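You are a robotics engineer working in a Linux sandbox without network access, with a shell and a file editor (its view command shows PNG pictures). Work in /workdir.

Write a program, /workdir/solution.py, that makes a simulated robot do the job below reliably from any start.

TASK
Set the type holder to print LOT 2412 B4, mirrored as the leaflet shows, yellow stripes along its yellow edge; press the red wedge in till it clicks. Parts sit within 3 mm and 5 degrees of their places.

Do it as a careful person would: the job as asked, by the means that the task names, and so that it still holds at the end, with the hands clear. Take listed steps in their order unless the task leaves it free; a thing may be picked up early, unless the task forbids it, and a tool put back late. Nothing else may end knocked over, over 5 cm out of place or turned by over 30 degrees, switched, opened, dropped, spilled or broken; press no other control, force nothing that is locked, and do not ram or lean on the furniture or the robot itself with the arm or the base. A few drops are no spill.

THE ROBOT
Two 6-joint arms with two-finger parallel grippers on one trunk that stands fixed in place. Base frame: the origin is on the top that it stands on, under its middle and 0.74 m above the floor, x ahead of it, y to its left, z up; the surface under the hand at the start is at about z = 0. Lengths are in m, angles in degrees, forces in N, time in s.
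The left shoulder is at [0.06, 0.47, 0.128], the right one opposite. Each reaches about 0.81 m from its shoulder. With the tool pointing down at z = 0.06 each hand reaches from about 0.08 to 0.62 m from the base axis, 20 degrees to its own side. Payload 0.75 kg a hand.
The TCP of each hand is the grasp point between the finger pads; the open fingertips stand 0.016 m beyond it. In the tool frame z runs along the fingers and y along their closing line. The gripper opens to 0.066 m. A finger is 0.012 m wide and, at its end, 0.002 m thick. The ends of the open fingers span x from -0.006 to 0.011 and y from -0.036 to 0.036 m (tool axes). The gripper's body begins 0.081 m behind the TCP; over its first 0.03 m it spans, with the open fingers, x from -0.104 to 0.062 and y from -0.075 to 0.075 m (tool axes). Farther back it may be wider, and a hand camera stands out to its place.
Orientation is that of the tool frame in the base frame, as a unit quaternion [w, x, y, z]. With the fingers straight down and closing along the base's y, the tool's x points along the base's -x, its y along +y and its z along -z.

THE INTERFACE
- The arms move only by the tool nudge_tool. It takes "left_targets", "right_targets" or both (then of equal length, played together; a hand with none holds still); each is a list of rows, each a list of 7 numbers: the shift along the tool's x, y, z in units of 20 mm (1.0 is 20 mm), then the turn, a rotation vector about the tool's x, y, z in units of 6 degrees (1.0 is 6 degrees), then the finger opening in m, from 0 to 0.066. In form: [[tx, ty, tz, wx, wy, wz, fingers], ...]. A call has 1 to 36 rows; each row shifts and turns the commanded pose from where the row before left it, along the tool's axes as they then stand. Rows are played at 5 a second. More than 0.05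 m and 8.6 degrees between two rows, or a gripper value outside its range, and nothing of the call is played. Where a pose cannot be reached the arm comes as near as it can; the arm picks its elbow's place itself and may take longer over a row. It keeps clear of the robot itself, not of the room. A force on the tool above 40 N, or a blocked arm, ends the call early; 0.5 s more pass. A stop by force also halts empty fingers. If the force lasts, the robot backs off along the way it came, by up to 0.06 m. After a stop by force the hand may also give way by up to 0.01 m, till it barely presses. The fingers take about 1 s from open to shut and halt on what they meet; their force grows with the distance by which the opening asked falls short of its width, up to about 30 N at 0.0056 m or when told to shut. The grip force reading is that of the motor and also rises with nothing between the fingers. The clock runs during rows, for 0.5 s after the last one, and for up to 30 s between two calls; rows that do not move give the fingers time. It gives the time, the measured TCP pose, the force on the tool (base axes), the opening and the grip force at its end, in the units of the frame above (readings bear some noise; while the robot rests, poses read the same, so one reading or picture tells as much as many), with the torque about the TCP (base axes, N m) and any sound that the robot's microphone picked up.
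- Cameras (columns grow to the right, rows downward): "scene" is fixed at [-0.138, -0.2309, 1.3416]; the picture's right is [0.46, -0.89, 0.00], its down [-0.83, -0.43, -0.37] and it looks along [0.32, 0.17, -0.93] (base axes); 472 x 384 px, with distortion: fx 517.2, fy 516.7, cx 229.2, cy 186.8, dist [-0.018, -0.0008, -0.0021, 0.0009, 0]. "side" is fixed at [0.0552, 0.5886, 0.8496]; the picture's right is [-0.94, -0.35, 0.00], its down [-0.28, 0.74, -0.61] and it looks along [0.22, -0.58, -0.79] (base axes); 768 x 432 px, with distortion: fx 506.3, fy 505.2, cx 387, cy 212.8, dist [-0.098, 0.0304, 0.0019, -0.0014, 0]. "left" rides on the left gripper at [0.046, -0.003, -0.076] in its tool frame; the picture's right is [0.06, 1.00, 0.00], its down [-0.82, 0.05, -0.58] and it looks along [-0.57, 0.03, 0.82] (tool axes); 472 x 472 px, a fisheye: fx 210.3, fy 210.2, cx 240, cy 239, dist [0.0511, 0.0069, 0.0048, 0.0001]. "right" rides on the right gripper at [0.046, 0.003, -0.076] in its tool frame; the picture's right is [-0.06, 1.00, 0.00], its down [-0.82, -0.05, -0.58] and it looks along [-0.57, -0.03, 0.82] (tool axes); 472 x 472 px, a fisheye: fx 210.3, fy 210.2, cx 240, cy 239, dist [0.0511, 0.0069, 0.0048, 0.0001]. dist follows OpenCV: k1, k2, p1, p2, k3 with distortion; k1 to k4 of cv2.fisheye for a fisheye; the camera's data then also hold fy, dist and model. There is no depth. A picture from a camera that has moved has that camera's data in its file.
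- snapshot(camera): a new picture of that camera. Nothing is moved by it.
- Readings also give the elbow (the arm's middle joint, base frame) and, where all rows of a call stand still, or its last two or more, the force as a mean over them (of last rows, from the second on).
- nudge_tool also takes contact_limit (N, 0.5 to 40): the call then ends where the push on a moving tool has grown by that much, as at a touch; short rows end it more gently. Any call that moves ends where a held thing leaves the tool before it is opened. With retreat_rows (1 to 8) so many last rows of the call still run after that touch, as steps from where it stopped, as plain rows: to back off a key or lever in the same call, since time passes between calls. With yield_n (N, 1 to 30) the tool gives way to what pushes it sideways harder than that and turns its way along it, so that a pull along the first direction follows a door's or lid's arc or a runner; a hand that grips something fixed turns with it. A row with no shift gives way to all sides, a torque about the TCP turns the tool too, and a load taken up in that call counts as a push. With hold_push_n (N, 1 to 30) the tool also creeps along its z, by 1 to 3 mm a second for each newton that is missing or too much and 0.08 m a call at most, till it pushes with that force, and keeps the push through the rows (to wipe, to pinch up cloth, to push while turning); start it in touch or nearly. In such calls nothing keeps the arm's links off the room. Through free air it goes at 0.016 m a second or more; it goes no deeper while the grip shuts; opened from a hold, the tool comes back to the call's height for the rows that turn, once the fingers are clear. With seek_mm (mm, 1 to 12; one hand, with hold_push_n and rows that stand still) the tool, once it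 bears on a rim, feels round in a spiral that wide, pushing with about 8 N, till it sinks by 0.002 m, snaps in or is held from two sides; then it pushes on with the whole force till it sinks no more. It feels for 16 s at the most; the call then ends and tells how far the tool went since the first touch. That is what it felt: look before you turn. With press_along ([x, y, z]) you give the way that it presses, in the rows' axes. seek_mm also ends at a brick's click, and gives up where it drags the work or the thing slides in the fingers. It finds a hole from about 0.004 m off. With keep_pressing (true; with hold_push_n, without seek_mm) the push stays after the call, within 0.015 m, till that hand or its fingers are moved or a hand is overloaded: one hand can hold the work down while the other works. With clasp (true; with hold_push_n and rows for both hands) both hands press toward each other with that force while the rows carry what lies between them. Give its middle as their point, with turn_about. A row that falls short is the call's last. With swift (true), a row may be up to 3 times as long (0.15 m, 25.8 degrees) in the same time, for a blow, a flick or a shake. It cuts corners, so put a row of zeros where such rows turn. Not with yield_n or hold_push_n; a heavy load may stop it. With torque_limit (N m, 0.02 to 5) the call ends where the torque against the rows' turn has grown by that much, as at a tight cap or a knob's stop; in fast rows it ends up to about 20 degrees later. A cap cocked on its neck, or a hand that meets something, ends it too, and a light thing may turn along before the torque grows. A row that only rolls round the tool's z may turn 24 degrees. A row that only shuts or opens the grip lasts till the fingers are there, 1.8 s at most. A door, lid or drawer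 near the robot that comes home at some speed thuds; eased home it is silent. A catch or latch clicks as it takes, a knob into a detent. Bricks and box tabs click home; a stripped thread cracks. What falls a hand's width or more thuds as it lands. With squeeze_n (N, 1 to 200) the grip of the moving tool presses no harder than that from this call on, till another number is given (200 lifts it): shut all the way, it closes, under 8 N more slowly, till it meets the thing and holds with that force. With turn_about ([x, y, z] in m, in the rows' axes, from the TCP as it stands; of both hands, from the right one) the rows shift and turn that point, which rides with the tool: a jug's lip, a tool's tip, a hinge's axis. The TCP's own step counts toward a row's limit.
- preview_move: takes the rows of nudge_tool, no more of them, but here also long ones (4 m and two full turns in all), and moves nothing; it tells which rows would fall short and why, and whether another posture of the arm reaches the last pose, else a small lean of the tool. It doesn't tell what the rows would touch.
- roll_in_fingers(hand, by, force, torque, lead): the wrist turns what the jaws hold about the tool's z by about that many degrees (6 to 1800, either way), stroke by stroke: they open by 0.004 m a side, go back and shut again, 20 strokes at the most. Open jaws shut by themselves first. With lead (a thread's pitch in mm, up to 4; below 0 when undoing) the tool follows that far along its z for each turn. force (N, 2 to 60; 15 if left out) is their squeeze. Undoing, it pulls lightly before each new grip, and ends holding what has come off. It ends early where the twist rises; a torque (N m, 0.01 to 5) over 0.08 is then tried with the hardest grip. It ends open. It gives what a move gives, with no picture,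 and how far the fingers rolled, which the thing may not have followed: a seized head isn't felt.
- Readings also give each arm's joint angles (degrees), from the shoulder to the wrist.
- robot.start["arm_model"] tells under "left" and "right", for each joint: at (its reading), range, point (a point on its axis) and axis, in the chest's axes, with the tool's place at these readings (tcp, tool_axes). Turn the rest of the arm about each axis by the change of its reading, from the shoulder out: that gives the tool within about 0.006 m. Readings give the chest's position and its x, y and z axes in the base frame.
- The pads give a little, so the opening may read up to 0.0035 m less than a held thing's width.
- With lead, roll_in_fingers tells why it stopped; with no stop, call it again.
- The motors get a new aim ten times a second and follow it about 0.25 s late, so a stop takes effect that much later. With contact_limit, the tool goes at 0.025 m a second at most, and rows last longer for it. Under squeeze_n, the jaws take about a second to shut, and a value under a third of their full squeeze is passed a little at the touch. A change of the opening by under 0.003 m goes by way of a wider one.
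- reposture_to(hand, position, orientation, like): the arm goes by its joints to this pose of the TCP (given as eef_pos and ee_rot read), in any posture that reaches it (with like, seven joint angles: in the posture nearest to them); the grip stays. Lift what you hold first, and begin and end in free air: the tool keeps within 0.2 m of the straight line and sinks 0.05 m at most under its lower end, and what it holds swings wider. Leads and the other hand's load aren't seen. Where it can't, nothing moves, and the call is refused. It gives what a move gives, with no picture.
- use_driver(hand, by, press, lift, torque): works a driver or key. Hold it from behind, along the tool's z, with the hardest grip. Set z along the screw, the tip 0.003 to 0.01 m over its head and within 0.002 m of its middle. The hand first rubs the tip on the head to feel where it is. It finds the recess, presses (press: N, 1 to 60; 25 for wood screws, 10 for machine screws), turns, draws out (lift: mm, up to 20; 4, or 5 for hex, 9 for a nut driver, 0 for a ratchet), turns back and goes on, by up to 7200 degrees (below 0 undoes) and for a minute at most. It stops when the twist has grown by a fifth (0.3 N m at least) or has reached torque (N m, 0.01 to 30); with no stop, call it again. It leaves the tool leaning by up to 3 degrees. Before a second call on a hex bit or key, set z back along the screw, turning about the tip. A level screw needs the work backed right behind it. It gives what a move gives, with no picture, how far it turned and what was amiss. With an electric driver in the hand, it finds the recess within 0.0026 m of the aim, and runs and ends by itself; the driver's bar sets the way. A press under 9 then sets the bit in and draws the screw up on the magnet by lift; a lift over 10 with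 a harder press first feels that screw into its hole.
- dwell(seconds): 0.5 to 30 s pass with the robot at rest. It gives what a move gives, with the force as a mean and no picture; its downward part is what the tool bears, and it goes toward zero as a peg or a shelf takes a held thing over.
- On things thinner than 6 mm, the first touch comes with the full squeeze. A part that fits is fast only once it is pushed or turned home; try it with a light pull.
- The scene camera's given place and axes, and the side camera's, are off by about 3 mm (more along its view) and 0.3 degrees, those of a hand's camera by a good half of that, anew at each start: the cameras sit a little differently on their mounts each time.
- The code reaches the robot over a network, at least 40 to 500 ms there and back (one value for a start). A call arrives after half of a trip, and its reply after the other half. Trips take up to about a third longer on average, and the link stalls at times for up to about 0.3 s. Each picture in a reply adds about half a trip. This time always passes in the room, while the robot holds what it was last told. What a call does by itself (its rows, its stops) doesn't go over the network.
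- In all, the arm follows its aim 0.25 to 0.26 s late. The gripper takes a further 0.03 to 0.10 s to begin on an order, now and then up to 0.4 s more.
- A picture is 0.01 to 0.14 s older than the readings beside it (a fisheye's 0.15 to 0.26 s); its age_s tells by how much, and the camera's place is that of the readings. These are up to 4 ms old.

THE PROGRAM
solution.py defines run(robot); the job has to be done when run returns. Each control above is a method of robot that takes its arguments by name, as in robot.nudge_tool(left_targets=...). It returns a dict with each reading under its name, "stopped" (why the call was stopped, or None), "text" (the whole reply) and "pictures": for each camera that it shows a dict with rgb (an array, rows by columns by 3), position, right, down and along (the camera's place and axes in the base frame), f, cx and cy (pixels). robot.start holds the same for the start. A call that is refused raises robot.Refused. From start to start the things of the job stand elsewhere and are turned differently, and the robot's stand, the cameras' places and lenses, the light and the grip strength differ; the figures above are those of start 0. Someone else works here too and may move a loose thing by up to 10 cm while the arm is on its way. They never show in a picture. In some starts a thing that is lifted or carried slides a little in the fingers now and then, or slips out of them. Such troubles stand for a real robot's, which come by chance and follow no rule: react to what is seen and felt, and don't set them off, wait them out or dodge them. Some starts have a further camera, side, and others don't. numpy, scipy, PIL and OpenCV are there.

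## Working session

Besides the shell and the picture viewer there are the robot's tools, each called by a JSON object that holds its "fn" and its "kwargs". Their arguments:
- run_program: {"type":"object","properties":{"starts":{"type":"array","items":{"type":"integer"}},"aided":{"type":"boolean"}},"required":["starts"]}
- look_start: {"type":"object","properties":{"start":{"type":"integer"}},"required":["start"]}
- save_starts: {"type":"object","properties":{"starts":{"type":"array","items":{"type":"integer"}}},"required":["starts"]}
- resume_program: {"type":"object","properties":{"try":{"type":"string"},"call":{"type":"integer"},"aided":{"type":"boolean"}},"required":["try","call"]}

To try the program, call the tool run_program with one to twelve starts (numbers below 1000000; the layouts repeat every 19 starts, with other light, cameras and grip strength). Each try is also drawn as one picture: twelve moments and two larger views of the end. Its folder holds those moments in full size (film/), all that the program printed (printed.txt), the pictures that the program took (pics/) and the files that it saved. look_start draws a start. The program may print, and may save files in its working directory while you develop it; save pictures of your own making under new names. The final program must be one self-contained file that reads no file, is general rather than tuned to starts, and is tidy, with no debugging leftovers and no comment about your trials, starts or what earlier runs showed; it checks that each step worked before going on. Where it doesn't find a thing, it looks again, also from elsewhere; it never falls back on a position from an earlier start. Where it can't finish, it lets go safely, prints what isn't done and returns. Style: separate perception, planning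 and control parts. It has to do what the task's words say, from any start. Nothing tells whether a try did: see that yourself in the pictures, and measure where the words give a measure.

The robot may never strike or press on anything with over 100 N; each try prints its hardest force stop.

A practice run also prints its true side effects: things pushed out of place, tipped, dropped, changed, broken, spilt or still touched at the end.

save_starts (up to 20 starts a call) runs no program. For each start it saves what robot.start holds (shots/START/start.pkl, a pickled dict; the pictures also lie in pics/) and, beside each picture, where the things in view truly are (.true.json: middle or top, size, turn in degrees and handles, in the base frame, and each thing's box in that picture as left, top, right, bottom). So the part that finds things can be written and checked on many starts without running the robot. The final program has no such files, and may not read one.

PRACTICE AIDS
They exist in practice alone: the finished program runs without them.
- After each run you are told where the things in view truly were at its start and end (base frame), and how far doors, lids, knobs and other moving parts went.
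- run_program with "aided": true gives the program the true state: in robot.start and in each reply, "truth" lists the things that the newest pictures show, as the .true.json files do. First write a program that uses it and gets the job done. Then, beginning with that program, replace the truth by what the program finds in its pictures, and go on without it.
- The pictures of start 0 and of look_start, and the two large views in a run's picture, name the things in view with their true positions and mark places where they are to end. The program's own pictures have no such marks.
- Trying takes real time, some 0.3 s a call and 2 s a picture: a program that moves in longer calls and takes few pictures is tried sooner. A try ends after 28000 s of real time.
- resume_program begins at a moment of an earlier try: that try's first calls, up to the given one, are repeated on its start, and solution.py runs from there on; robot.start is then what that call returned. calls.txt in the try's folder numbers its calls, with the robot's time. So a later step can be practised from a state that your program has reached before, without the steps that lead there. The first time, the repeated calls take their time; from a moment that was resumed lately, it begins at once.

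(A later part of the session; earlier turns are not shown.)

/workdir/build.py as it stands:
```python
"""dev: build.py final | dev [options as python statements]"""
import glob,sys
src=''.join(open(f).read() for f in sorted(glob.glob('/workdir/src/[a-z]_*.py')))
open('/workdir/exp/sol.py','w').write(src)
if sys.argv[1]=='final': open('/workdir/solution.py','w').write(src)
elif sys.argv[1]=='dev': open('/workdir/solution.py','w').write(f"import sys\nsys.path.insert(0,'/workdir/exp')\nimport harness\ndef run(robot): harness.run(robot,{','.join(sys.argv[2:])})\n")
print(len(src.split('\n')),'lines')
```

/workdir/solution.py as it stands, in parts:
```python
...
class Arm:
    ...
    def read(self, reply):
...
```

View /workdir/v/a.png

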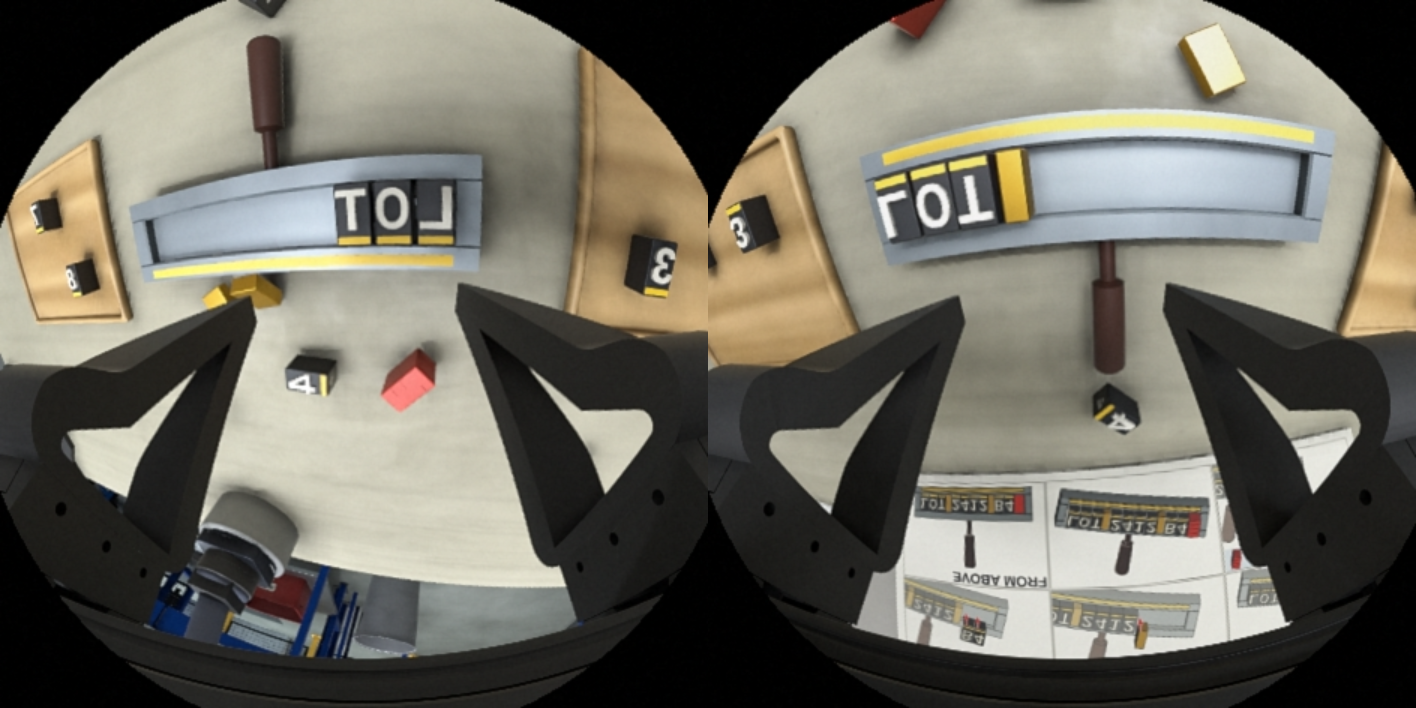

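```bash
cd /workdir && python3 build.py final && python3 exp/undef.py; awk 'length>130' solution.py | wc -l; python3 -c "import ast;ast.parse(open('solution.py').read())" && cp solution.py exp/final_037.py && cp -r src src_bak9 && grep -n "open(\|pickle\|truth\|/workdir" solution.py
```

```text
2477 lines
unused local x column 143
unused local y column 143
unused local slab column 143
unused local axis only_along 377
unused local dx coarse_poses 568
unused local dy coarse_poses 568
unused local y striped 801
unused local settled find_pieces 857
unused local pose holder_boxes 906
unused local pose row_boxes 912
unused local x coarse_holder 941
unused local y coarse_holder 941
unused local row sweep_holder 1013
unused local ray sweep_holder 1013
unused local label labelled 1321
unused local aside hand_boxes 1483
unused local sides hand_boxes 1483
unused local without obstacles 1558
unused local pose picks 1633
unused local grips picks 1633
unused local obstacles picks 1633
unused local form any_picks 1640
unused local spot lambda 1729
unused local camera lambda 1737
unused local start between 1854
unused local end between 1854
unused local inward rise 1978
unused local camera lambda 2008
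unused local spot lambda 2227
unused globals {'LIGHT', 'run'}
attrs not defined {'sliding_window_view': 580, 'product': 1059, 'as_rotvec': 38, 'as_matrix': 263, 'stride_tricks': 580, 'start': 1804, 'findall': 1817, 'Refused': 1849, 'from_matrix': 38, 'nudge_tool': 1834, 'preview_move': 1848, 'snapshot': 1929, 'from_quat': 1811, 'group': 1852}
defs never read set()
0
```

{"fn": "run_program", "kwargs": {"starts": [1043,1044,1045,1046,1047,1048,1049,1050,1051,1052,1053,1054], "aided": false}}

```text
start 1043: the program ran to its end; ended at 881 s after 433 calls; force stops 0; side effects: none; picture: runs/037_start1043/film.png
truly, at the start (base frame, m): type holder middle [0.226, 0.002, 0.011], turned -87.0 degrees; letter l type middle [0.329, -0.092, 0.011], turned 54.0 degrees; letter o type middle [0.26, 0.423, 0.011], turned -119.0 degrees; letter t type middle [0.032, 0.126, 0.011], turned 77.0 degrees; brass space middle [0.347, 0.169, 0.009], turned -169.0 degrees; figure two type middle [0.26, -0.258, 0.016], turned 31.0 degrees; figure four type middle [0.329, 0.048, 0.011], turned -14.0 degrees; figure one type middle [0.363, 0.096, 0.011], turned 6.0 degrees; figure two type middle [0.092, -0.343, 0.011], turned -176.0 degrees; brass space middle [0.099, -0.02, 0.009], turned 107.0 degrees; letter b type middle [0.065, 0.181, 0.011], turned 148.0 degrees; figure four type middle [0.425, -0.308, 0.011], turned -140.0 degrees; lock wedge middle [0.347, -0.199, 0.013], turned -45.0 degrees; leaflet middle [0.5, 0.026, 0.133], turned -88.0 degrees; figure seven type middle [0.243, 0.245, 0.016], turned -90.0 degrees; type case middle [0.212, -0.245, 0.005], turned -90.0 degrees
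truly, at the end (base frame, m): type holder middle [0.226, 0.002, 0.011], turned -87.0 degrees; letter l type middle [0.193, -0.083, 0.025], turned -87.0 degrees; letter o type middle [0.192, -0.067, 0.025], turned -87.0 degrees; letter t type middle [0.191, -0.051, 0.025], turned -87.0 degrees; brass space middle [0.187, 0.036, 0.023], turned 93.0 degrees; figure two type middle [0.191, -0.025, 0.025], turned -87.0 degrees; figure four type middle [0.186, 0.065, 0.025], turned -87.0 degrees; figure one type middle [0.188, 0.007, 0.025], turned -87.0 degrees; figure two type middle [0.188, 0.023, 0.025], turned -87.0 degrees; brass space middle [0.191, -0.038, 0.023], turned 93.0 degrees; letter b type middle [0.186, 0.049, 0.025], turned -87.0 degrees; figure four type middle [0.19, -0.009, 0.025], turned -87.0 degrees; lock wedge middle [0.185, 0.082, 0.027], turned 93.0 degrees; desk calendar middle [0.547, -0.43, 0.065], turned -105.0 degrees; pen pot middle [0.557, 0.43, 0.049], turned -90.0 degrees; figure seven type middle [0.243, 0.245, 0.016], turned -90.0 degrees
Done: the row is set and the wedge has clicked.

start 1044: the program ran to its end; ended at 936 s after 447 calls; force stops 0; side effects: none; picture: runs/037_start1044/film.png
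truly, at the start (base frame, m): type holder middle [0.311, 0.022, 0.011], turned -95.0 degrees; letter l type middle [0.113, -0.076, 0.011], turned 97.0 degrees; letter o type middle [0.163, 0.192, 0.011], turned 116.0 degrees; letter t type middle [0.498, 0.286, 0.011], turned 100.0 degrees; brass space middle [0.211, -0.003, 0.009], turned 12.0 degrees; figure two type middle [0.145, 0.03, 0.011], turned 90.0 degrees; figure four type middle [0.41, -0.365, 0.011], turned -170.0 degrees; figure one type middle [0.488, 0.235, 0.011], turned 152.0 degrees; figure two type middle [0.112, -0.311, 0.011], turned 79.0 degrees; brass space middle [0.088, 0.117, 0.009], turned 60.0 degrees; letter b type middle [0.082, 0.354, 0.011], turned 69.0 degrees; figure four type middle [0.28, -0.115, 0.011], turned -105.0 degrees; lock wedge middle [0.084, -0.136, 0.013], turned 126.0 degrees; figure seven type middle [0.289, 0.232, 0.016], turned -89.0 degrees; figure eight type middle [0.228, 0.19, 0.016], turned -89.0 degrees; type case middle [0.257, 0.251, 0.005], turned -89.0 degrees
truly, at the end (base frame, m): type holder middle [0.31, 0.021, 0.011], turned -95.0 degrees; letter l type middle [0.267, -0.058, 0.025], turned -95.0 degrees; letter o type middle [0.268, -0.042, 0.025], turned -95.0 degrees; letter t type middle [0.269, -0.026, 0.025], turned -95.0 degrees; brass space middle [0.27, -0.013, 0.023], turned -95.0 degrees; figure two type middle [0.271, 0.0, 0.025], turned -95.0 degrees; figure four type middle [0.278, 0.089, 0.025], turned -95.0 degrees; figure one type middle [0.273, 0.032, 0.025], turned -95.0 degrees; figure two type middle [0.275, 0.048, 0.025], turned -95.0 degrees; brass space middle [0.276, 0.06, 0.023], turned 85.0 degrees; letter b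 type middle [0.277, 0.073, 0.025], turned -95.0 degrees; figure four type middle [0.272, 0.016, 0.025], turned -95.0 degrees; lock wedge middle [0.28, 0.107, 0.027], turned 86.0 degrees; figure five type middle [0.231, -0.265, 0.016], turned -90.0 degrees; type case middle [0.262, -0.245, 0.005], turned -90.0 degrees; type case middle [0.254, 0.25, 0.005], turned -88.0 degrees
Trying again: the left arm did not get there (out of reach)
Done: the row is set and the wedge has clicked.

start 1045: the program ran to its end; ended at 771 s after 393 calls; force stops 0; side effects: none; picture: runs/037_start1045/film.png
truly, at the start (base frame, m): type holder middle [0.285, -0.04, 0.011], turned -90.0 degrees; letter l type middle [0.034, -0.108, 0.011], turned 39.0 degrees; letter o type middle [0.032, 0.159, 0.011], turned 46.0 degrees; letter t type middle [0.492, 0.275, 0.011], turned -134.0 degrees; brass space middle [0.107, 0.14, 0.009], turned 82.0 degrees; figure two type middle [0.336, -0.19, 0.011], turned -111.0 degrees; figure four type middle [0.182, -0.097, 0.011], turned 58.0 degrees; figure one type middle [0.426, 0.372, 0.011], turned -110.0 degrees; figure two type middle [0.162, 0.0, 0.011], turned 155.0 degrees; brass space middle [0.444, 0.221, 0.009], turned 109.0 degrees; letter b type middle [0.143, 0.08, 0.011], turned -50.0 degrees; figure four type middle [0.378, 0.021, 0.011], turned 142.0 degrees; lock wedge middle [0.3, -0.325, 0.018], turned -104.0 degrees; figure seven type middle [0.293, 0.195, 0.016], turned -90.0 degrees; figure eight type middle [0.231, 0.155, 0.016], turned -90.0 degrees; type case middle [0.262, 0.215, 0.005], turned -90.0 degrees
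truly, at the end (base frame, m): type holder middle [0.284, -0.04, 0.011], turned -90.0 degrees; letter l type middle [0.247, -0.123, 0.025], turned -90.0 degrees; letter o type middle [0.247, -0.107, 0.025], turned -90.0 degrees; letter t type middle [0.247, -0.091, 0.025], turned -90.0 degrees; brass space middle [0.247, -0.004, 0.023], turned -90.0 degrees; figure two type middle [0.247, -0.017, 0.025], turned -90.0 degrees; figure four type middle [0.247, -0.049, 0.025], turned -90.0 degrees; figure one type middle [0.247, -0.033, 0.025], turned -90.0 degrees; figure two type middle [0.247, -0.065, 0.025], turned -90.0 degrees; brass space middle [0.247, -0.078, 0.023], turned 90.0 degrees; letter b type middle [0.247, 0.009, 0.025], turned -90.0 degrees; figure four type middle [0.247, 0.025, 0.025], turned -90.0 degrees; lock wedge middle [0.247, 0.043, 0.027], turned 90.0 degrees; figure five type middle [0.223, -0.357, 0.016], turned -85.0 degrees; type case middle [0.253, -0.334, 0.005], turned -85.0 degrees; figure three type middle [0.217, -0.277, 0.016], turned -85.0 degrees
Trying again: the fingers do not get round the piece
Done: the row is set and the wedge has clicked.

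start 1046: the program ran to its end; ended at 765 s after 442 calls; force stops 0; side effects: none; picture: runs/037_start1046/film.png
truly, at the start (base frame, m): type holder middle [0.346, 0.077, 0.011], turned 98.0 degrees; letter l type middle [0.38, -0.178, 0.011], turned 156.0 degrees; letter o type middle [0.245, 0.494, 0.011], turned -166.0 degrees; letter t type middle [0.407, 0.384, 0.011], turned -139.0 degrees; brass space middle [0.208, 0.155, 0.009], turned -88.0 degrees; figure two type middle [0.128, -0.023, 0.011], turned -101.0 degrees; figure four type middle [0.338, -0.383, 0.011], turned 121.0 degrees; figure one type middle [0.05, 0.241, 0.011], turned 138.0 degrees; figure two type middle [0.011, -0.09, 0.011], turned -131.0 degrees; brass space middle [0.283, 0.244, 0.014], turned 70.0 degrees; letter b type middle [0.17, 0.047, 0.011], turned -13.0 degrees; figure four type middle [0.41, -0.07, 0.011], turned 73.0 degrees; lock wedge middle [0.046, -0.278, 0.013], turned 67.0 degrees; figure three type middle [0.231, -0.135, 0.016], turned -90.0 degrees; type case middle [0.262, -0.195, 0.005], turned -90.0 degrees; figure five type middle [0.231, -0.215, 0.016], turned -90.0 degrees
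truly, at the end (base frame, m): type holder middle [0.346, 0.077, 0.011], turned 98.0 degrees; letter l type middle [0.371, 0.164, 0.025], turned 98.0 degrees; letter o type middle [0.373, 0.148, 0.025], turned 98.0 degrees; letter t type middle [0.376, 0.133, 0.025], turned 98.0 degrees; brass space middle [0.377, 0.12, 0.023], turned -82.0 degrees; figure two type middle [0.38, 0.107, 0.025], turned 98.0 degrees; figure four type middle [0.393, 0.018, 0.025], turned 98.0 degrees; figure one type middle [0.384, 0.075, 0.025], turned 98.0 degrees; figure two type middle [0.387, 0.059, 0.025], turned 98.0 degrees; brass space middle [0.389, 0.047, 0.023], turned -82.0 degrees; letter b type middle [0.39, 0.034, 0.025], turned 98.0 degrees; figure four type middle [0.382, 0.091, 0.025], turned 98.0 degrees; lock wedge middle [0.395, 0.001, 0.027], turned -82.0 degrees; type case middle [0.273, 0.309, 0.005], turned -93.0 degrees; figure seven type middle [0.303, 0.287, 0.016], turned -93.0 degrees; figure eight type middle [0.239, 0.25, 0.016], turned -93.0 degrees
Done: the row is set and the wedge has clicked.

start 1047: the program ran to its end; ended at 962 s after 514 calls; force stops 0; side effects: none; picture: runs/037_start1047/film.png
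truly, at the start (base frame, m): type holder middle [0.256, -0.063, 0.011], turned -6.0 degrees; letter l type middle [0.257, -0.172, 0.011], turned 68.0 degrees; letter o type middle [0.175, 0.206, 0.011], turned -5.0 degrees; letter t type middle [0.112, -0.035, 0.011], turned -82.0 degrees; brass space middle [0.109, 0.29, 0.009], turned -169.0 degrees; figure two type middle [0.305, -0.47, 0.011], turned -93.0 degrees; figure four type middle [0.324, -0.265, 0.016], turned 161.0 degrees; figure one type middle [0.315, 0.049, 0.011], turned 148.0 degrees; figure two type middle [0.429, -0.299, 0.011], turned -108.0 degrees; brass space middle [0.202, 0.119, 0.009], turned -129.0 degrees; letter b type middle [0.477, 0.233, 0.011], turned -34.0 degrees; figure four type middle [0.079, -0.228, 0.011], turned -75.0 degrees; lock wedge middle [0.419, -0.159, 0.013], turned -68.0 degrees; figure eight type middle [0.281, 0.105, 0.016], turned -90.0 degrees; figure seven type middle [0.343, 0.145, 0.016], turned -90.0 degrees; type case middle [0.312, 0.165, 0.005], turned -90.0 degrees
truly, at the end (base frame, m): type holder middle [0.256, -0.063, 0.011], turned -6.0 degrees; letter l type middle [0.334, -0.109, 0.025], turned -6.0 degrees; letter o type middle [0.318, -0.107, 0.025], turned -6.0 degrees; letter t type middle [0.302, -0.105, 0.025], turned -6.0 degrees; brass space middle [0.29, -0.104, 0.023], turned 174.0 degrees; figure two type middle [0.277, -0.103, 0.025], turned -6.0 degrees; figure four type middle [0.261, -0.101, 0.025], turned -6.0 degrees; figure one type middle [0.245, -0.099, 0.025], turned -6.0 degrees; figure two type middle [0.229, -0.097, 0.025], turned -6.0 degrees; brass space middle [0.215, -0.096, 0.023], turned 174.0 degrees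; letter b type middle [0.202, -0.094, 0.025], turned -6.0 degrees; figure four type middle [0.187, -0.092, 0.025], turned -6.0 degrees; lock wedge middle [0.17, -0.091, 0.027], turned -7.0 degrees; figure five type middle [0.27, -0.354, 0.016], turned -94.0 degrees; type case middle [0.302, -0.336, 0.005], turned -94.0 degrees; figure three type middle [0.276, -0.274, 0.016], turned -94.0 degrees
Trying again: the fingers do not get round the piece
Done: the row is set and the wedge has clicked.

start 1048: the program ran to its end; ended at 880 s after 465 calls; force stops 0; side effects: none; picture: runs/037_start1048/film.png
truly, at the start (base frame, m): type holder middle [0.377, 0.019, 0.011], turned 90.0 degrees; letter l type middle [0.172, -0.05, 0.011], turned 171.0 degrees; letter o type middle [0.275, 0.051, 0.011], turned 99.0 degrees; letter t type middle [0.481, 0.269, 0.011], turned 137.0 degrees; brass space middle [0.441, 0.375, 0.009], turned -110.0 degrees; figure two type middle [0.48, -0.091, 0.011], turned 113.0 degrees; figure four type middle [0.433, -0.359, 0.011], turned 87.0 degrees; figure one type middle [0.377, 0.451, 0.011], turned 43.0 degrees; figure two type middle [0.299, -0.442, 0.011], turned 115.0 degrees; brass space middle [0.218, 0.084, 0.009], turned 176.0 degrees; letter b type middle [0.107, 0.302, 0.011], turned -66.0 degrees; figure four type middle [0.169, -0.124, 0.011], turned 37.0 degrees; lock wedge middle [0.433, -0.313, 0.013], turned 179.0 degrees; figure eight type middle [0.281, 0.205, 0.016], turned -90.0 degrees; figure three type middle [0.281, -0.185, 0.016], turned -90.0 degrees; figure seven type middle [0.343, 0.245, 0.016], turned -90.0 degrees
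truly, at the end (base frame, m): type holder middle [0.377, 0.019, 0.011], turned 90.0 degrees; letter l type middle [0.414, 0.102, 0.025], turned 90.0 degrees; letter o type middle [0.414, 0.086, 0.025], turned 90.0 degrees; letter t type middle [0.414, 0.07, 0.025], turned 90.0 degrees; brass space middle [0.414, -0.017, 0.023], turned -90.0 degrees; figure two type middle [0.414, 0.044, 0.025], turned 90.0 degrees; figure four type middle [0.415, 0.028, 0.025], turned 90.0 degrees; figure one type middle [0.415, 0.012, 0.025], turned 90.0 degrees; figure two type middle [0.415, -0.004, 0.025], turned 90.0 degrees; brass space middle [0.414, 0.057, 0.023], turned -90.0 degrees; letter b type middle [0.415, -0.03, 0.025], turned 90.0 degrees; figure four type middle [0.415, -0.046, 0.025], turned 90.0 degrees; lock wedge middle [0.415, -0.063, 0.027], turned -90.0 degrees; figure five type middle [0.281, -0.265, 0.016], turned -90.0 degrees; type case middle [0.312, 0.265, 0.005], turned -90.0 degrees; figure seven type middle [0.343, 0.245, 0.016], turned -90.0 degrees
Done: the row is set and the wedge has clicked.

start 1049: the program ran to its end; ended at 693 s after 389 calls; force stops 0; side effects: none; picture: runs/037_start1049/film.png
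truly, at the start (base frame, m): type holder middle [0.327, 0.011, 0.011], turned -90.0 degrees; letter l type middle [0.317, -0.417, 0.011], turned 166.0 degrees; letter o type middle [0.432, 0.298, 0.011], turned 148.0 degrees; letter t type middle [0.215, 0.114, 0.011], turned -115.0 degrees; brass space middle [0.143, 0.004, 0.009], turned -85.0 degrees; figure two type middle [0.187, 0.041, 0.011], turned -84.0 degrees; figure four type middle [0.415, -0.125, 0.011], turned -144.0 degrees; figure one type middle [0.22, 0.408, 0.011], turned 30.0 degrees; figure two type middle [0.44, -0.335, 0.011], turned 78.0 degrees; brass space middle [0.418, 0.148, 0.009], turned 94.0 degrees; letter b type middle [0.431, 0.071, 0.011], turned -77.0 degrees; figure four type middle [0.463, -0.196, 0.011], turned 162.0 degrees; lock wedge middle [0.199, -0.353, 0.013], turned -152.0 degrees; figure eight type middle [0.281, 0.205, 0.016], turned -90.0 degrees; figure seven type middle [0.343, 0.245, 0.016], turned -90.0 degrees; figure three type middle [0.281, -0.185, 0.016], turned -90.0 degrees
truly, at the end (base frame, m): type holder middle [0.327, 0.011, 0.011], turned -90.0 degrees; letter l type middle [0.289, -0.072, 0.025], turned -90.0 degrees; letter o type middle [0.289, -0.056, 0.025], turned -90.0 degrees; letter t type middle [0.289, -0.04, 0.025], turned -90.0 degrees; brass space middle [0.289, 0.047, 0.023], turned 90.0 degrees; figure two type middle [0.289, -0.014, 0.025], turned -90.0 degrees; figure four type middle [0.29, 0.077, 0.025], turned -90.0 degrees; figure one type middle [0.289, 0.018, 0.025], turned -90.0 degrees; figure two type middle [0.289, 0.034, 0.025], turned -90.0 degrees; brass space middle [0.289, -0.027, 0.023], turned -90.0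 degrees; letter b type middle [0.289, 0.06, 0.025], turned -90.0 degrees; figure four type middle [0.289, 0.002, 0.025], turned -90.0 degrees; lock wedge middle [0.289, 0.094, 0.027], turned 90.0 degrees; figure five type middle [0.281, -0.265, 0.016], turned -90.0 degrees; type case middle [0.312, 0.265, 0.005], turned -90.0 degrees; figure seven type middle [0.343, 0.245, 0.016], turned -90.0 degrees
Done: the row is set and the wedge has clicked.

start 1050: the program ran to its end; ended at 830 s after 500 calls; force stops 0; side effects: none; picture: runs/037_start1050/film.png
truly, at the start (base frame, m): type holder middle [0.33, 0.008, 0.011], turned -177.0 degrees; letter l type middle [0.087, -0.114, 0.011], turned -138.0 degrees; letter o type middle [0.305, 0.104, 0.011], turned 82.0 degrees; letter t type middle [0.201, 0.315, 0.008], turned 38.0 degrees; brass space middle [0.107, 0.212, 0.009], turned 60.0 degrees; figure two type middle [0.397, -0.277, 0.016], turned 179.0 degrees; figure four type middle [0.386, -0.437, 0.011], turned 166.0 degrees; figure one type middle [0.447, 0.223, 0.011], turned -39.0 degrees; figure two type middle [0.323, -0.358, 0.011], turned -133.0 degrees; brass space middle [0.196, 0.105, 0.009], turned 21.0 degrees; letter b type middle [0.134, 0.06, 0.011], turned 12.0 degrees; figure four type middle [0.401, -0.361, 0.011], turned 145.0 degrees; lock wedge middle [0.134, -0.306, 0.013], turned -175.0 degrees; figure eight type middle [0.281, 0.205, 0.016], turned -90.0 degrees; figure five type middle [0.327, -0.224, 0.016], turned -93.0 degrees; figure three type middle [0.331, -0.144, 0.016], turned -93.0 degrees
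truly, at the end (base frame, m): type holder middle [0.33, 0.008, 0.011], turned -177.0 degrees; letter l type middle [0.245, 0.041, 0.025], turned -177.0 degrees; letter o type middle [0.261, 0.042, 0.025], turned -177.0 degrees; letter t type middle [0.277, 0.042, 0.025], turned -177.0 degrees; brass space middle [0.364, 0.047, 0.023], turned -177.0 degrees; figure two type middle [0.351, 0.046, 0.025], turned -177.0 degrees; figure four type middle [0.393, 0.048, 0.025], turned -177.0 degrees; figure one type middle [0.335, 0.045, 0.025], turned -177.0 degrees; figure two type middle [0.303, 0.044, 0.025], turned -177.0 degrees; brass space middle [0.29, 0.043, 0.023], turned -177.0 degrees; letter b type middle [0.377, 0.047, 0.025], turned -177.0 degrees; figure four type middle [0.319, 0.045, 0.025], turned -177.0 degrees; lock wedge middle [0.41, 0.049, 0.027], turned 3.0 degrees; type case middle [0.312, 0.265, 0.005], turned -90.0 degrees; figure seven type middle [0.343, 0.245, 0.016], turned -90.0 degrees; figure five type middle [0.327, -0.224, 0.016], turned -93.0 degrees
Done: the row is set and the wedge has clicked.

start 1051: the program ran to its end; ended at 806 s after 483 calls; force stops 0; side effects: none; picture: runs/037_start1051/film.png
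truly, at the start (base frame, m): type holder middle [0.318, -0.057, 0.011], turned -103.0 degrees; letter l type middle [0.194, -0.412, 0.011], turned -23.0 degrees; letter o type middle [0.137, 0.027, 0.011], turned 103.0 degrees; letter t type middle [0.401, 0.359, 0.011], turned 114.0 degrees; brass space middle [0.418, 0.315, 0.009], turned -144.0 degrees; figure two type middle [0.136, -0.05, 0.011], turned 37.0 degrees; figure four type middle [0.183, -0.094, 0.011], turned -158.0 degrees; figure one type middle [0.119, 0.325, 0.011], turned -174.0 degrees; figure two type middle [0.369, -0.209, 0.011], turned -161.0 degrees; brass space middle [0.121, 0.117, 0.009], turned 140.0 degrees; letter b type middle [0.412, 0.13, 0.011], turned -72.0 degrees; figure four type middle [0.159, -0.324, 0.011], turned -176.0 degrees; lock wedge middle [0.278, -0.373, 0.018], turned -47.0 degrees; leaflet middle [0.546, -0.145, 0.133], turned -98.0 degrees; figure seven type middle [0.293, 0.195, 0.016], turned -90.0 degrees; figure eight type middle [0.231, 0.155, 0.016], turned -90.0 degrees
truly, at the end (base frame, m): type holder middle [0.318, -0.057, 0.011], turned -103.0 degrees; letter l type middle [0.263, -0.129, 0.025], turned -103.0 degrees; letter o type middle [0.266, -0.113, 0.025], turned -103.0 degrees; letter t type middle [0.27, -0.098, 0.025], turned -103.0 degrees; brass space middle [0.291, -0.013, 0.023], turned 77.0 degrees; figure two type middle [0.276, -0.073, 0.025], turned -103.0 degrees; figure four type middle [0.28, -0.057, 0.025], turned -103.0 degrees; figure one type middle [0.284, -0.041, 0.025], turned -103.0 degrees; figure two type middle [0.288, -0.026, 0.025], turned -103.0 degrees; brass space middle [0.273, -0.085, 0.023], turned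 -103.0 degrees; letter b type middle [0.293, -0.001, 0.025], turned -103.0 degrees; figure four type middle [0.297, 0.015, 0.025], turned -103.0 degrees; lock wedge middle [0.301, 0.032, 0.027], turned 76.0 degrees; figure five type middle [0.231, -0.315, 0.016], turned -90.0 degrees; type case middle [0.262, -0.295, 0.005], turned -90.0 degrees; desk calendar middle [0.597, -0.48, 0.065], turned -105.0 degrees
Done: the row is set and the wedge has clicked.

start 1052: the program ran to its end; ended at 1145 s after 504 calls; force stops 0; side effects: none; picture: runs/037_start1052/film.png
truly, at the start (base frame, m): type holder middle [0.335, -0.021, 0.011], turned -93.0 degrees; letter l type middle [0.279, -0.327, 0.016], turned 99.0 degrees; letter o type middle [0.192, 0.214, 0.011], turned 130.0 degrees; letter t type middle [0.301, 0.421, 0.011], turned -121.0 degrees; brass space middle [0.205, -0.038, 0.009], turned -146.0 degrees; figure two type middle [0.399, -0.273, 0.008], turned -7.0 degrees; figure four type middle [0.191, -0.425, 0.011], turned 121.0 degrees; figure one type middle [0.159, 0.115, 0.011], turned -67.0 degrees; figure two type middle [0.541, -0.298, 0.011], turned -74.0 degrees; brass space middle [0.462, 0.329, 0.009], turned 92.0 degrees; letter b type middle [0.132, 0.311, 0.011], turned -62.0 degrees; figure four type middle [0.446, 0.029, 0.011], turned -142.0 degrees; lock wedge middle [0.43, -0.108, 0.013], turned 170.0 degrees; figure eight type middle [0.281, 0.205, 0.016], turned -90.0 degrees; figure seven type middle [0.343, 0.245, 0.016], turned -90.0 degrees; figure three type middle [0.262, -0.193, 0.016], turned -86.0 degrees
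truly, at the end (base frame, m): type holder middle [0.335, -0.021, 0.011], turned -93.0 degrees; letter l type middle [0.293, -0.102, 0.025], turned -93.0 degrees; letter o type middle [0.294, -0.086, 0.025], turned -93.0 degrees; letter t type middle [0.294, -0.07, 0.025], turned -93.0 degrees; brass space middle [0.295, -0.057, 0.023], turned 87.0 degrees; figure two type middle [0.298, 0.003, 0.025], turned -93.0 degrees; figure four type middle [0.296, -0.028, 0.025], turned -93.0 degrees; figure one type middle [0.298, -0.013, 0.025], turned -93.0 degrees; figure two type middle [0.296, -0.044, 0.025], turned -93.0 degrees; brass space middle [0.299, 0.016, 0.023], turned -93.0 degrees; letter b type middle [0.299, 0.029, 0.025], turned -93.0 degrees; figure four type middle [0.301, 0.045, 0.025], turned -93.0 degrees; lock wedge middle [0.301, 0.063, 0.027], turned -93.0 degrees; figure five type middle [0.267, -0.273, 0.016], turned -86.0 degrees; type case middle [0.312, 0.265, 0.005], turned -90.0 degrees; figure seven type middle [0.343, 0.245, 0.016], turned -90.0 degrees
Trying again: the piece has left the fingers
Done: the row is set and the wedge has clicked.

start 1053: the program ran to its end; ended at 1738 s after 790 calls; force stops 0; side effects: none; picture: runs/037_start1053/film.png
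truly, at the start (base frame, m): type holder middle [0.335, -0.09, 0.011], turned -90.0 degrees; letter l type middle [0.459, -0.462, 0.011], turned -160.0 degrees; letter o type middle [0.164, 0.31, 0.011], turned 61.0 degrees; letter t type middle [0.428, 0.044, 0.011], turned -116.0 degrees; brass space middle [0.239, -0.027, 0.009], turned -69.0 degrees; figure two type middle [0.168, -0.007, 0.011], turned 45.0 degrees; figure four type middle [0.203, -0.1, 0.011], turned -5.0 degrees; figure one type middle [0.529, 0.192, 0.011], turned 38.0 degrees; figure two type middle [0.135, -0.28, 0.011], turned 54.0 degrees; brass space middle [0.147, 0.057, 0.009], turned -16.0 degrees; letter b type middle [0.134, 0.144, 0.011], turned 98.0 degrees; figure four type middle [0.432, -0.086, 0.011], turned -44.0 degrees; lock wedge middle [0.206, -0.161, 0.013], turned -134.0 degrees; figure eight type middle [0.281, 0.105, 0.016], turned -90.0 degrees; figure seven type middle [0.343, 0.145, 0.016], turned -90.0 degrees; type case middle [0.312, -0.345, 0.005], turned -90.0 degrees
truly, at the end (base frame, m): type holder middle [0.334, -0.09, 0.011], turned -90.0 degrees; letter l type middle [0.297, -0.173, 0.025], turned -90.0 degrees; letter o type middle [0.297, -0.157, 0.025], turned -90.0 degrees; letter t type middle [0.298, -0.141, 0.028], turned -90.0 degrees; brass space middle [0.213, -0.107, 0.009], turned 29.0 degrees; figure two type middle [0.438, -0.167, 0.011], turned -2.0 degrees; figure four type middle [0.158, -0.102, 0.011], turned -1.0 degrees; figure one type middle [0.376, -0.164, 0.011], turned -2.0 degrees; figure two type middle [0.224, -0.1, 0.011], turned 29.0 degrees; brass space middle [0.18, -0.243, 0.009], turned 179.0 degrees; letter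 b type middle [0.217, -0.043, 0.011], turned -1.0 degrees; figure four type middle [0.378, -0.006, 0.011], turned -30.0 degrees; lock wedge middle [0.206, -0.161, 0.013], turned -134.0 degrees; figure five type middle [0.281, -0.365, 0.016], turned -90.0 degrees; type case middle [0.312, -0.345, 0.005], turned -90.0 degrees; figure three type middle [0.281, -0.285, 0.016], turned -90.0 degrees
Trying again: the fingers do not get round the piece
Setting 'T' anew
Setting 'space' anew
Setting '2' anew
Setting '4' anew
Setting '1' anew
Setting '2' anew
Setting 'space' anew
Setting 'B' anew
Setting '4' anew
Stopped: no 'T' is to be found
Not done: 'T' is not set, 'space' is not set, '2' is not set, '4' is not set, '1' is not set, '2' is not set, 'space' is not set, 'B' is not set, '4' is not set, 'wedge' is not set, the wedge has not clicked

start 1054: the program ran to its end; ended at 999 s after 566 calls; force stops 0; side effects: none; picture: runs/037_start1054/film.png
truly, at the start (base frame, m): type holder middle [0.194, -0.021, 0.011], turned -152.0 degrees; letter l type middle [0.391, -0.104, 0.011], turned -104.0 degrees; letter o type middle [0.289, 0.218, 0.016], turned -54.0 degrees; letter t type middle [0.236, 0.41, 0.011], turned -156.0 degrees; brass space middle [0.12, 0.264, 0.009], turned -81.0 degrees; figure two type middle [0.395, 0.013, 0.011], turned -134.0 degrees; figure four type middle [0.195, -0.168, 0.011], turned -47.0 degrees; figure one type middle [0.232, 0.307, 0.011], turned 172.0 degrees; figure two type middle [0.31, -0.48, 0.011], turned 143.0 degrees; brass space middle [0.19, 0.232, 0.009], turned -15.0 degrees; letter b type middle [0.393, 0.341, 0.011], turned 32.0 degrees; figure four type middle [0.117, -0.334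, 0.011], turned 120.0 degrees; lock wedge middle [0.351, -0.353, 0.013], turned 23.0 degrees; leaflet middle [0.553, -0.145, 0.133], turned -86.0 degrees; figure three type middle [0.231, -0.235, 0.016], turned -90.0 degrees; figure eight type middle [0.31, 0.147, 0.016], turned -90.0 degrees
truly, at the end (base frame, m): type holder middle [0.194, -0.021, 0.011], turned -152.0 degrees; letter l type middle [0.103, -0.027, 0.025], turned -152.0 degrees; letter o type middle [0.117, -0.02, 0.025], turned -152.0 degrees; letter t type middle [0.132, -0.012, 0.025], turned -152.0 degrees; brass space middle [0.143, -0.006, 0.023], turned 28.0 degrees; figure two type middle [0.197, 0.022, 0.025], turned -152.0 degrees; figure four type middle [0.234, 0.042, 0.025], turned -152.0 degrees; figure one type middle [0.183, 0.015, 0.025], turned -152.0 degrees; figure two type middle [0.154, 0.0, 0.025], turned -152.0 degrees; brass space middle [0.208, 0.029, 0.023], turned 28.0 degrees; letter b type middle [0.22, 0.035, 0.025], turned -152.0 degrees; figure four type middle [0.169, 0.008, 0.025], turned -152.0 degrees; lock wedge middle [0.249, 0.051, 0.027], turned 28.0 degrees; figure five type middle [0.231, -0.315, 0.016], turned -90.0 degrees; type case middle [0.262, -0.295, 0.005], turned -90.0 degrees; desk calendar middle [0.597, -0.48, 0.065], turned -105.0 degrees
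Done: the row is set and the wedge has clicked.
```

```bash
cd /workdir && cat exp/pp.py; grep snapshot runs/037_start1053/calls.txt | awk '{printf "%s(%s) ", $1,$2}'; echo; ls runs/037_start1053/pics/*.png | xargs -n1 basename | sed 's/.png//' | tr '\n' ' '
```

```text
# pp.py RUN first last [step]: pictures of a run's pics folder (by snapshot ordinal) side by side
import sys,glob,cv2,numpy as np,os
run=sys.argv[1]; fs=sorted((f for f in glob.glob(f'/workdir/runs/{run}/pics/*.png') if not os.path.basename(f).startswith('000')),key=lambda f:int(os.path.basename(f).split('_')[0]))
calls=[l.split() for l in open(f'/workdir/runs/{run}/calls.txt') if 'snapshot' in l]
T=[]
for c in sys.argv[2:]:
    i=[k for k,x in enumerate(calls) if int(x[0])>=int(c)][0]
    im=cv2.imread(fs[i])[0:380,20:460].copy(); cv2.putText(im,f'{calls[i][0]} {calls[i][1]}s',(3,20),0,.6,(0,255,0),2); T.append(im)
n=4 if len(T)>6 else 3
while len(T)%n: T.append(T[0]*0)
cv2.imwrite('/workdir/v/a.png',np.vstack([np.hstack(T[i:i+n]) for i in range(0,len(T),n)]))
3(8.9) 5(14.3) 7(23.1) 9(33.7) 11(44.0) 13(48.6) 15(53.2) 17(58.0) 19(64.2) 21(68.3) 23(75.0) 25(79.0) 27(83.9) 30(92.8) 32(97.1) 34(102.8) 36(110.5) 38(114.8) 40(120.5) 43(134.4) 47(140.3) 50(144.1) 54(152.2) 58(159.0) 64(169.9) 68(176.0) 97(195.5) 102(201.5) 108(217.8) 117(231.8) 121(245.9) 125(251.8) 129(261.4) 133(268.0) 140(279.2) 146(288.4) 149(294.5) 153(299.8) 156(303.6) 159(307.4) 164(324.3) 168(330.7) 173(345.3) 184(363.7) 188(376.2) 192(382.4) 196(389.9) 198(394.8) 202(401.7) 207(410.7) 213(419.8) 216(430.3) 220(444.4) 224(450.5) 228(459.2) 232(465.8) 237(474.7) 241(481.2) 246(490.4) 251(496.8) 256(506.5) 260(513.3) 265(522.2) 270(530.7) 273(537.9) 277(544.2) 281(552.9) 285(559.6) 290(569.1) 295(577.1) 304(591.6) 308(597.4) 312(606.8)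 319(619.0) 323(633.2) 327(639.0) 331(649.8) 333(655.8) 337(662.7) 342(671.8) 348(682.0) 351(688.4) 355(694.7) 359(704.2) 363(710.4) 368(719.1) 373(726.8) 376(737.0) 380(743.3) 384(750.0) 388(757.1) 393(765.7) 398(773.4) 402(785.7) 406(791.5) 410(801.5) 414(808.0) 419(817.7) 423(824.2) 428(838.3) 432(844.4) 436(852.0) 440(859.1) 447(871.1) 451(877.8) 453(883.8) 455(892.6) 457(900.4) 459(905.9) 461(914.5) 464(924.6) 467(933.5) 477(956.2) 484(968.8) 485(970.6) 488(982.7) 490(987.6) 493(997.5) 495(1000.4) 499(1012.8) 508(1029.8) 515(1042.8) 516(1044.2) 518(1049.3) 520(1052.3) 522(1059.4) 525(1068.3) 533(1084.4) 540(1096.9) 541(1098.3) 544(1110.6) 547(1120.8) 550(1125.8) 559(1141.9) 569(1158.6) 570(1160.4) 573(1172.6) 576(1181.7) 578(1187.0) 580(1189.9) 583(1199.1) 593(1214.8) 602(1228.3) 603(1229.4) 605(1236.3) 608(1245.8) 610(1248.6) 614(1261.0) 622(1275.5) 631(1291.1) 632(1292.6) 634(1296.6) 636(1305.3) 638(1313.0) 641(1318.3) 648(1331.9) 655(1345.1) 656(1346.8) 659(1359.5) 661(1364.6) 664(1373.6) 666(1377.6) 668(1382.3) 670(1386.4) 673(1395.5) 676(1402.8) 678(1407.2) 680(1412.2) 682(1420.6) 684(1428.8) 686(1433.9) 688(1437.9) 690(1443.3) 693(1451.5) 695(1454.9) 697(1463.3) 700(1474.1) 703(1482.4) 705(1487.4) 707(1491.3) 709(1495.9) 711(1503.4) 713(1512.5) 715(1519.0) 717(1523.1) 719(1530.2) 721(1537.8) 723(1543.0) 725(1548.2) 727(1556.6) 729(1562.9) 731(1571.8) 733(1577.4) 736(1588.8) 739(1596.0) 741(1601.3) 743(1605.7) 745(1609.6) 747(1613.9) 749(1618.3) 751(1622.5) 753(1628.9) 755(1636.2) 757(1643.5) 759(1650.5) 762(1660.2) 765(1668.0) 768(1674.0) 770(1680.0) 772(1685.1) 774(1689.0) 776(1693.6) 778(1699.3) 780(1704.0) 782(1710.6) 784(1718.3) 786(1725.4) 788(1731.1) 
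000_left 000_right 000_scene 000_side 004_left 007_left 010_left 013_left 016_left 018_left 021_left 023_left 027_left 029_left 032_left 034_left 037_left 041_right 044_right 047_right 050_right 052_right 055_right 059_right 064_right 067_right 072_right 077_right 084_right 089_right 120_left 125_left 133_left 143_left 148_right 152_right 157_right 161_right 169_right 175_right 179_right 183_right 186_right 189_right 195_left 200_left 206_left 218_left 222_right 226_right 231_right 233_right 237_right 243_right 249_right 253_left 257_right 261_right 266_right 270_right 275_right 280_right 285_right 290_right 295_right 300_right 305_right 310_right 314_right 318_right 322_right 326_right 332_right 337_right 346_left 351_left 355_left 362_left 367_right 371_right 375_right 377_right 381_right 387_right 393_right 396_right 400_right 405_right 409_right 414_right 419_right 422_right 427_right 431_right 435_right 440_right 445_right 450_left 454_left 458_left 462_left 467_left 471_left 477_right 481_right 485_right 489_right 497_right 501_right 503_right 505_right 507_right 509_right 511_right 515_left 518_left 528_left 536_left 537_left 540_right 542_right 545_left 547_left 551_right 561_right 568_right 569_right 571_right 573_right 575_right 578_right 587_right 594_right 595_right 598_left 601_right 604_right 614_right 624_right 625_right 628_left 631_right 633_right 635_right 639_right 649_right 658_right 659_right 661_right 664_left 666_left 671_right 679_right 688_right 689_right 691_right 693_right 695_right 698_right 706_right 713_right 714_right 717_left 719_left 722_right 724_right 726_right 728_right 731_left 735_right 737_right 739_right 741_right 743_right 745_right 747_right 749_right 752_left 754_left 756_left 759_left 763_right 765_right 767_right 769_right 771_right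 773_right 775_right 777_right 779_right 781_right 783_right 785_right 787_right 790_right 792_right 794_right 797_right 800_left 802_left 804_left 806_left 808_left 810_left 812_left 814_left 816_left 818_left 821_left 824_right 827_left 830_right 832_right 834_right 836_right 838_right 840_right 842_right 844_right 846_right 848_right 850_right 
```

View /workdir/runs/037_start1053/film.png

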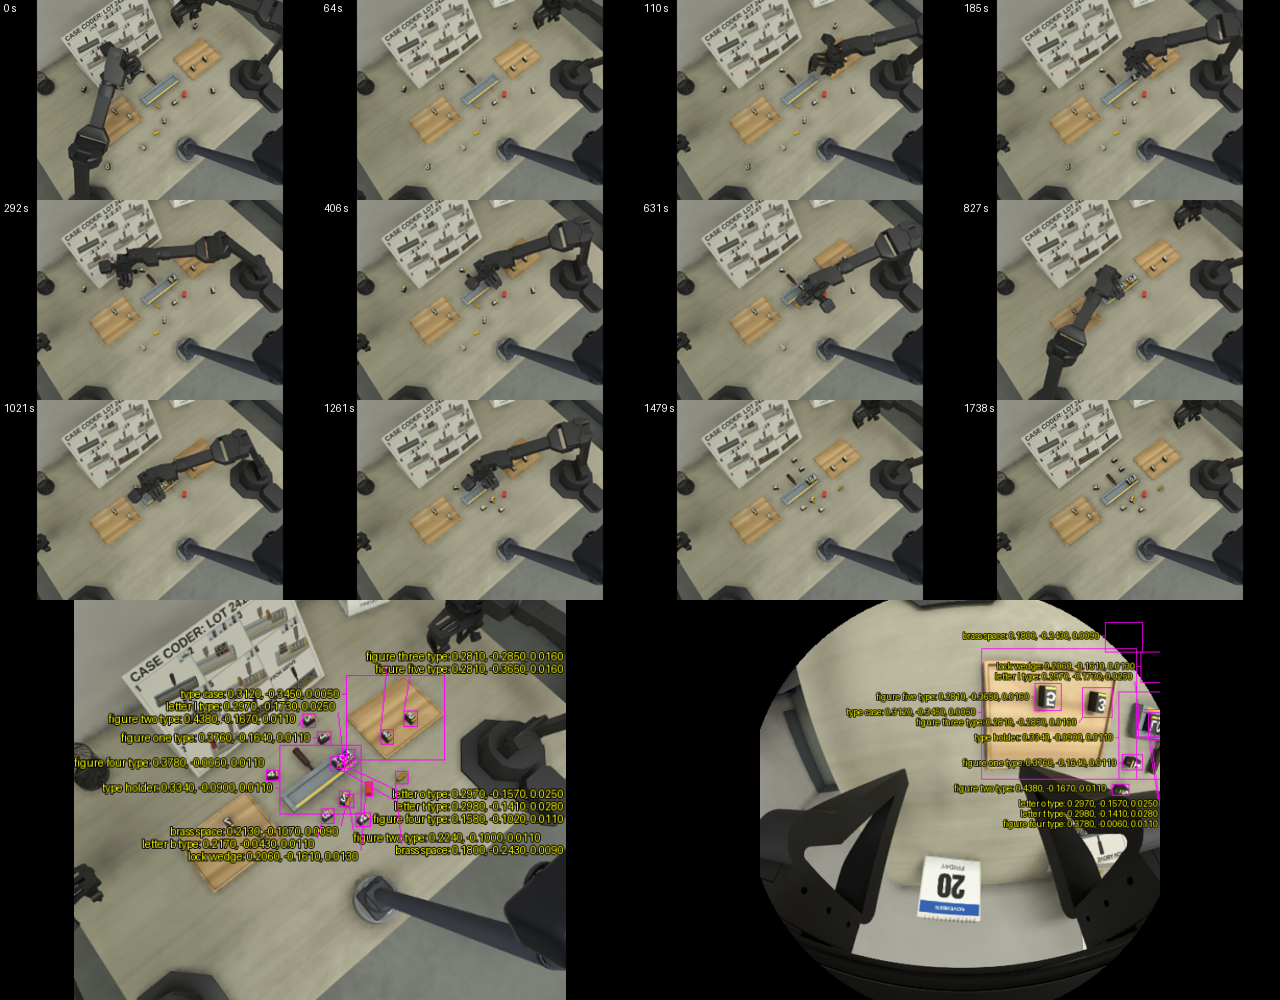

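```bash
cd /workdir && python3 exp/pp.py 037_start1053 149 153 156 159 164 168 451 453 455 457 459 461; grep -n "def find_stray" -A40 src/e_find.py
```

```text
206:def find_stray(view, pose, row):
207-    """Where to grip the loose thing farthest from the row in a holder, and how far it reaches across; None if there is none.
208-
209-    Beyond the row the holder looks the same all along, so a change along it that is too sharp for a shadow is a thing's edge.
210-    """
211-    end = row[-1][1] - upright_form(row[-1][0]).size[0] / 2 if row else 91 * MM
212-    grid = np.stack(np.meshgrid(np.arange(-88, 89) * MM, np.arange(-23, 24) * MM, [RIM]), -1)[:, :, 0]
213-    eye = apply(inverse(pose), view.eye)
214-    floor = eye + (grid - eye) * (eye[2] - FLOOR) / (eye[2] - RIM)
215-    shown = view.shows(apply(pose, floor), None, [Box(box.pose, box.half + 2 * MM) for box in row_boxes(pose, row)])
216-    shown &= (np.abs(floor[..., 0]) < 89 * MM) & (grid[..., 0] < end - 5 * MM) & (unit(eye - grid)[..., 2] > 0.7)
217-    shown = cv2.erode(np.uint8(shown), np.ones((3, 11)), borderValue=0) > 0
218-    if not shown.any():
219-        return None
220-    tints = view.sample(view.pixels(apply(pose, grid)))
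221-    near, far = (np.roll(tints, k, 1) - np.roll(tints, -k - 1, 1) for k in (1, 4))
222-    x, y, _ = grid[shown & (np.linalg.norm(near - far / 3, axis=-1) > 0.13 * np.median(brightness(tints)[shown]))].T
223-    if len(x) < 60:
224-        return None
225-    low = np.percentile(x, 2)
226-    own = x < low + 36 * MM
227-    return min(low + np.clip((x[own].max() - low) / 2, 8 * MM, 13 * MM), end - 8 * MM), np.percentile(np.abs(y[own]), 98)
228-
229-
230-def coarse_holder(view, screens):
231-    """The pose at which a bluish block with a yellow stripe and a dark handle best matches the picture."""
232-    cell = 4 * MM
233-    tints, known, points = view.flatten(np.r_[view.eye[:2], 0.022], 150, cell / 2, screens)
234-    known &= TABLE.holds(points)
235-    if known.sum() < 1000:
236-        return None
237-    light = brightness(tints)
238-    yellow = tints[..., YELLOW] / light
239-    cues = [np.clip((np.median(yellow[known]) - yellow) / 0.12, -0.5, 1),
240-            np.clip(np.log(np.median(light[known]) / light), 0, 0.6),
241-            np.clip(cv2.morphologyEx(yellow, cv2.MORPH_TOPHAT, np.ones((5, 5))) / 0.2, 0, 1)]
242-    cues = [cv2.blur(np.float32(cue * known), (2, 2))[::2, ::2] for cue in cues]
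243-    grid = np.dstack(np.meshgrid(*[np.arange(-31, 32) * cell / MM] * 2))
244-    parts = (100, -19, 26), (116, -40, 40), (8, 45, 100), (26, 45, 100), (88, -25, -17.5), (88, -34, -8)
245-    best = -np.inf, None
246-    for yaw in np.arange(72) * 5 * DEG:
```

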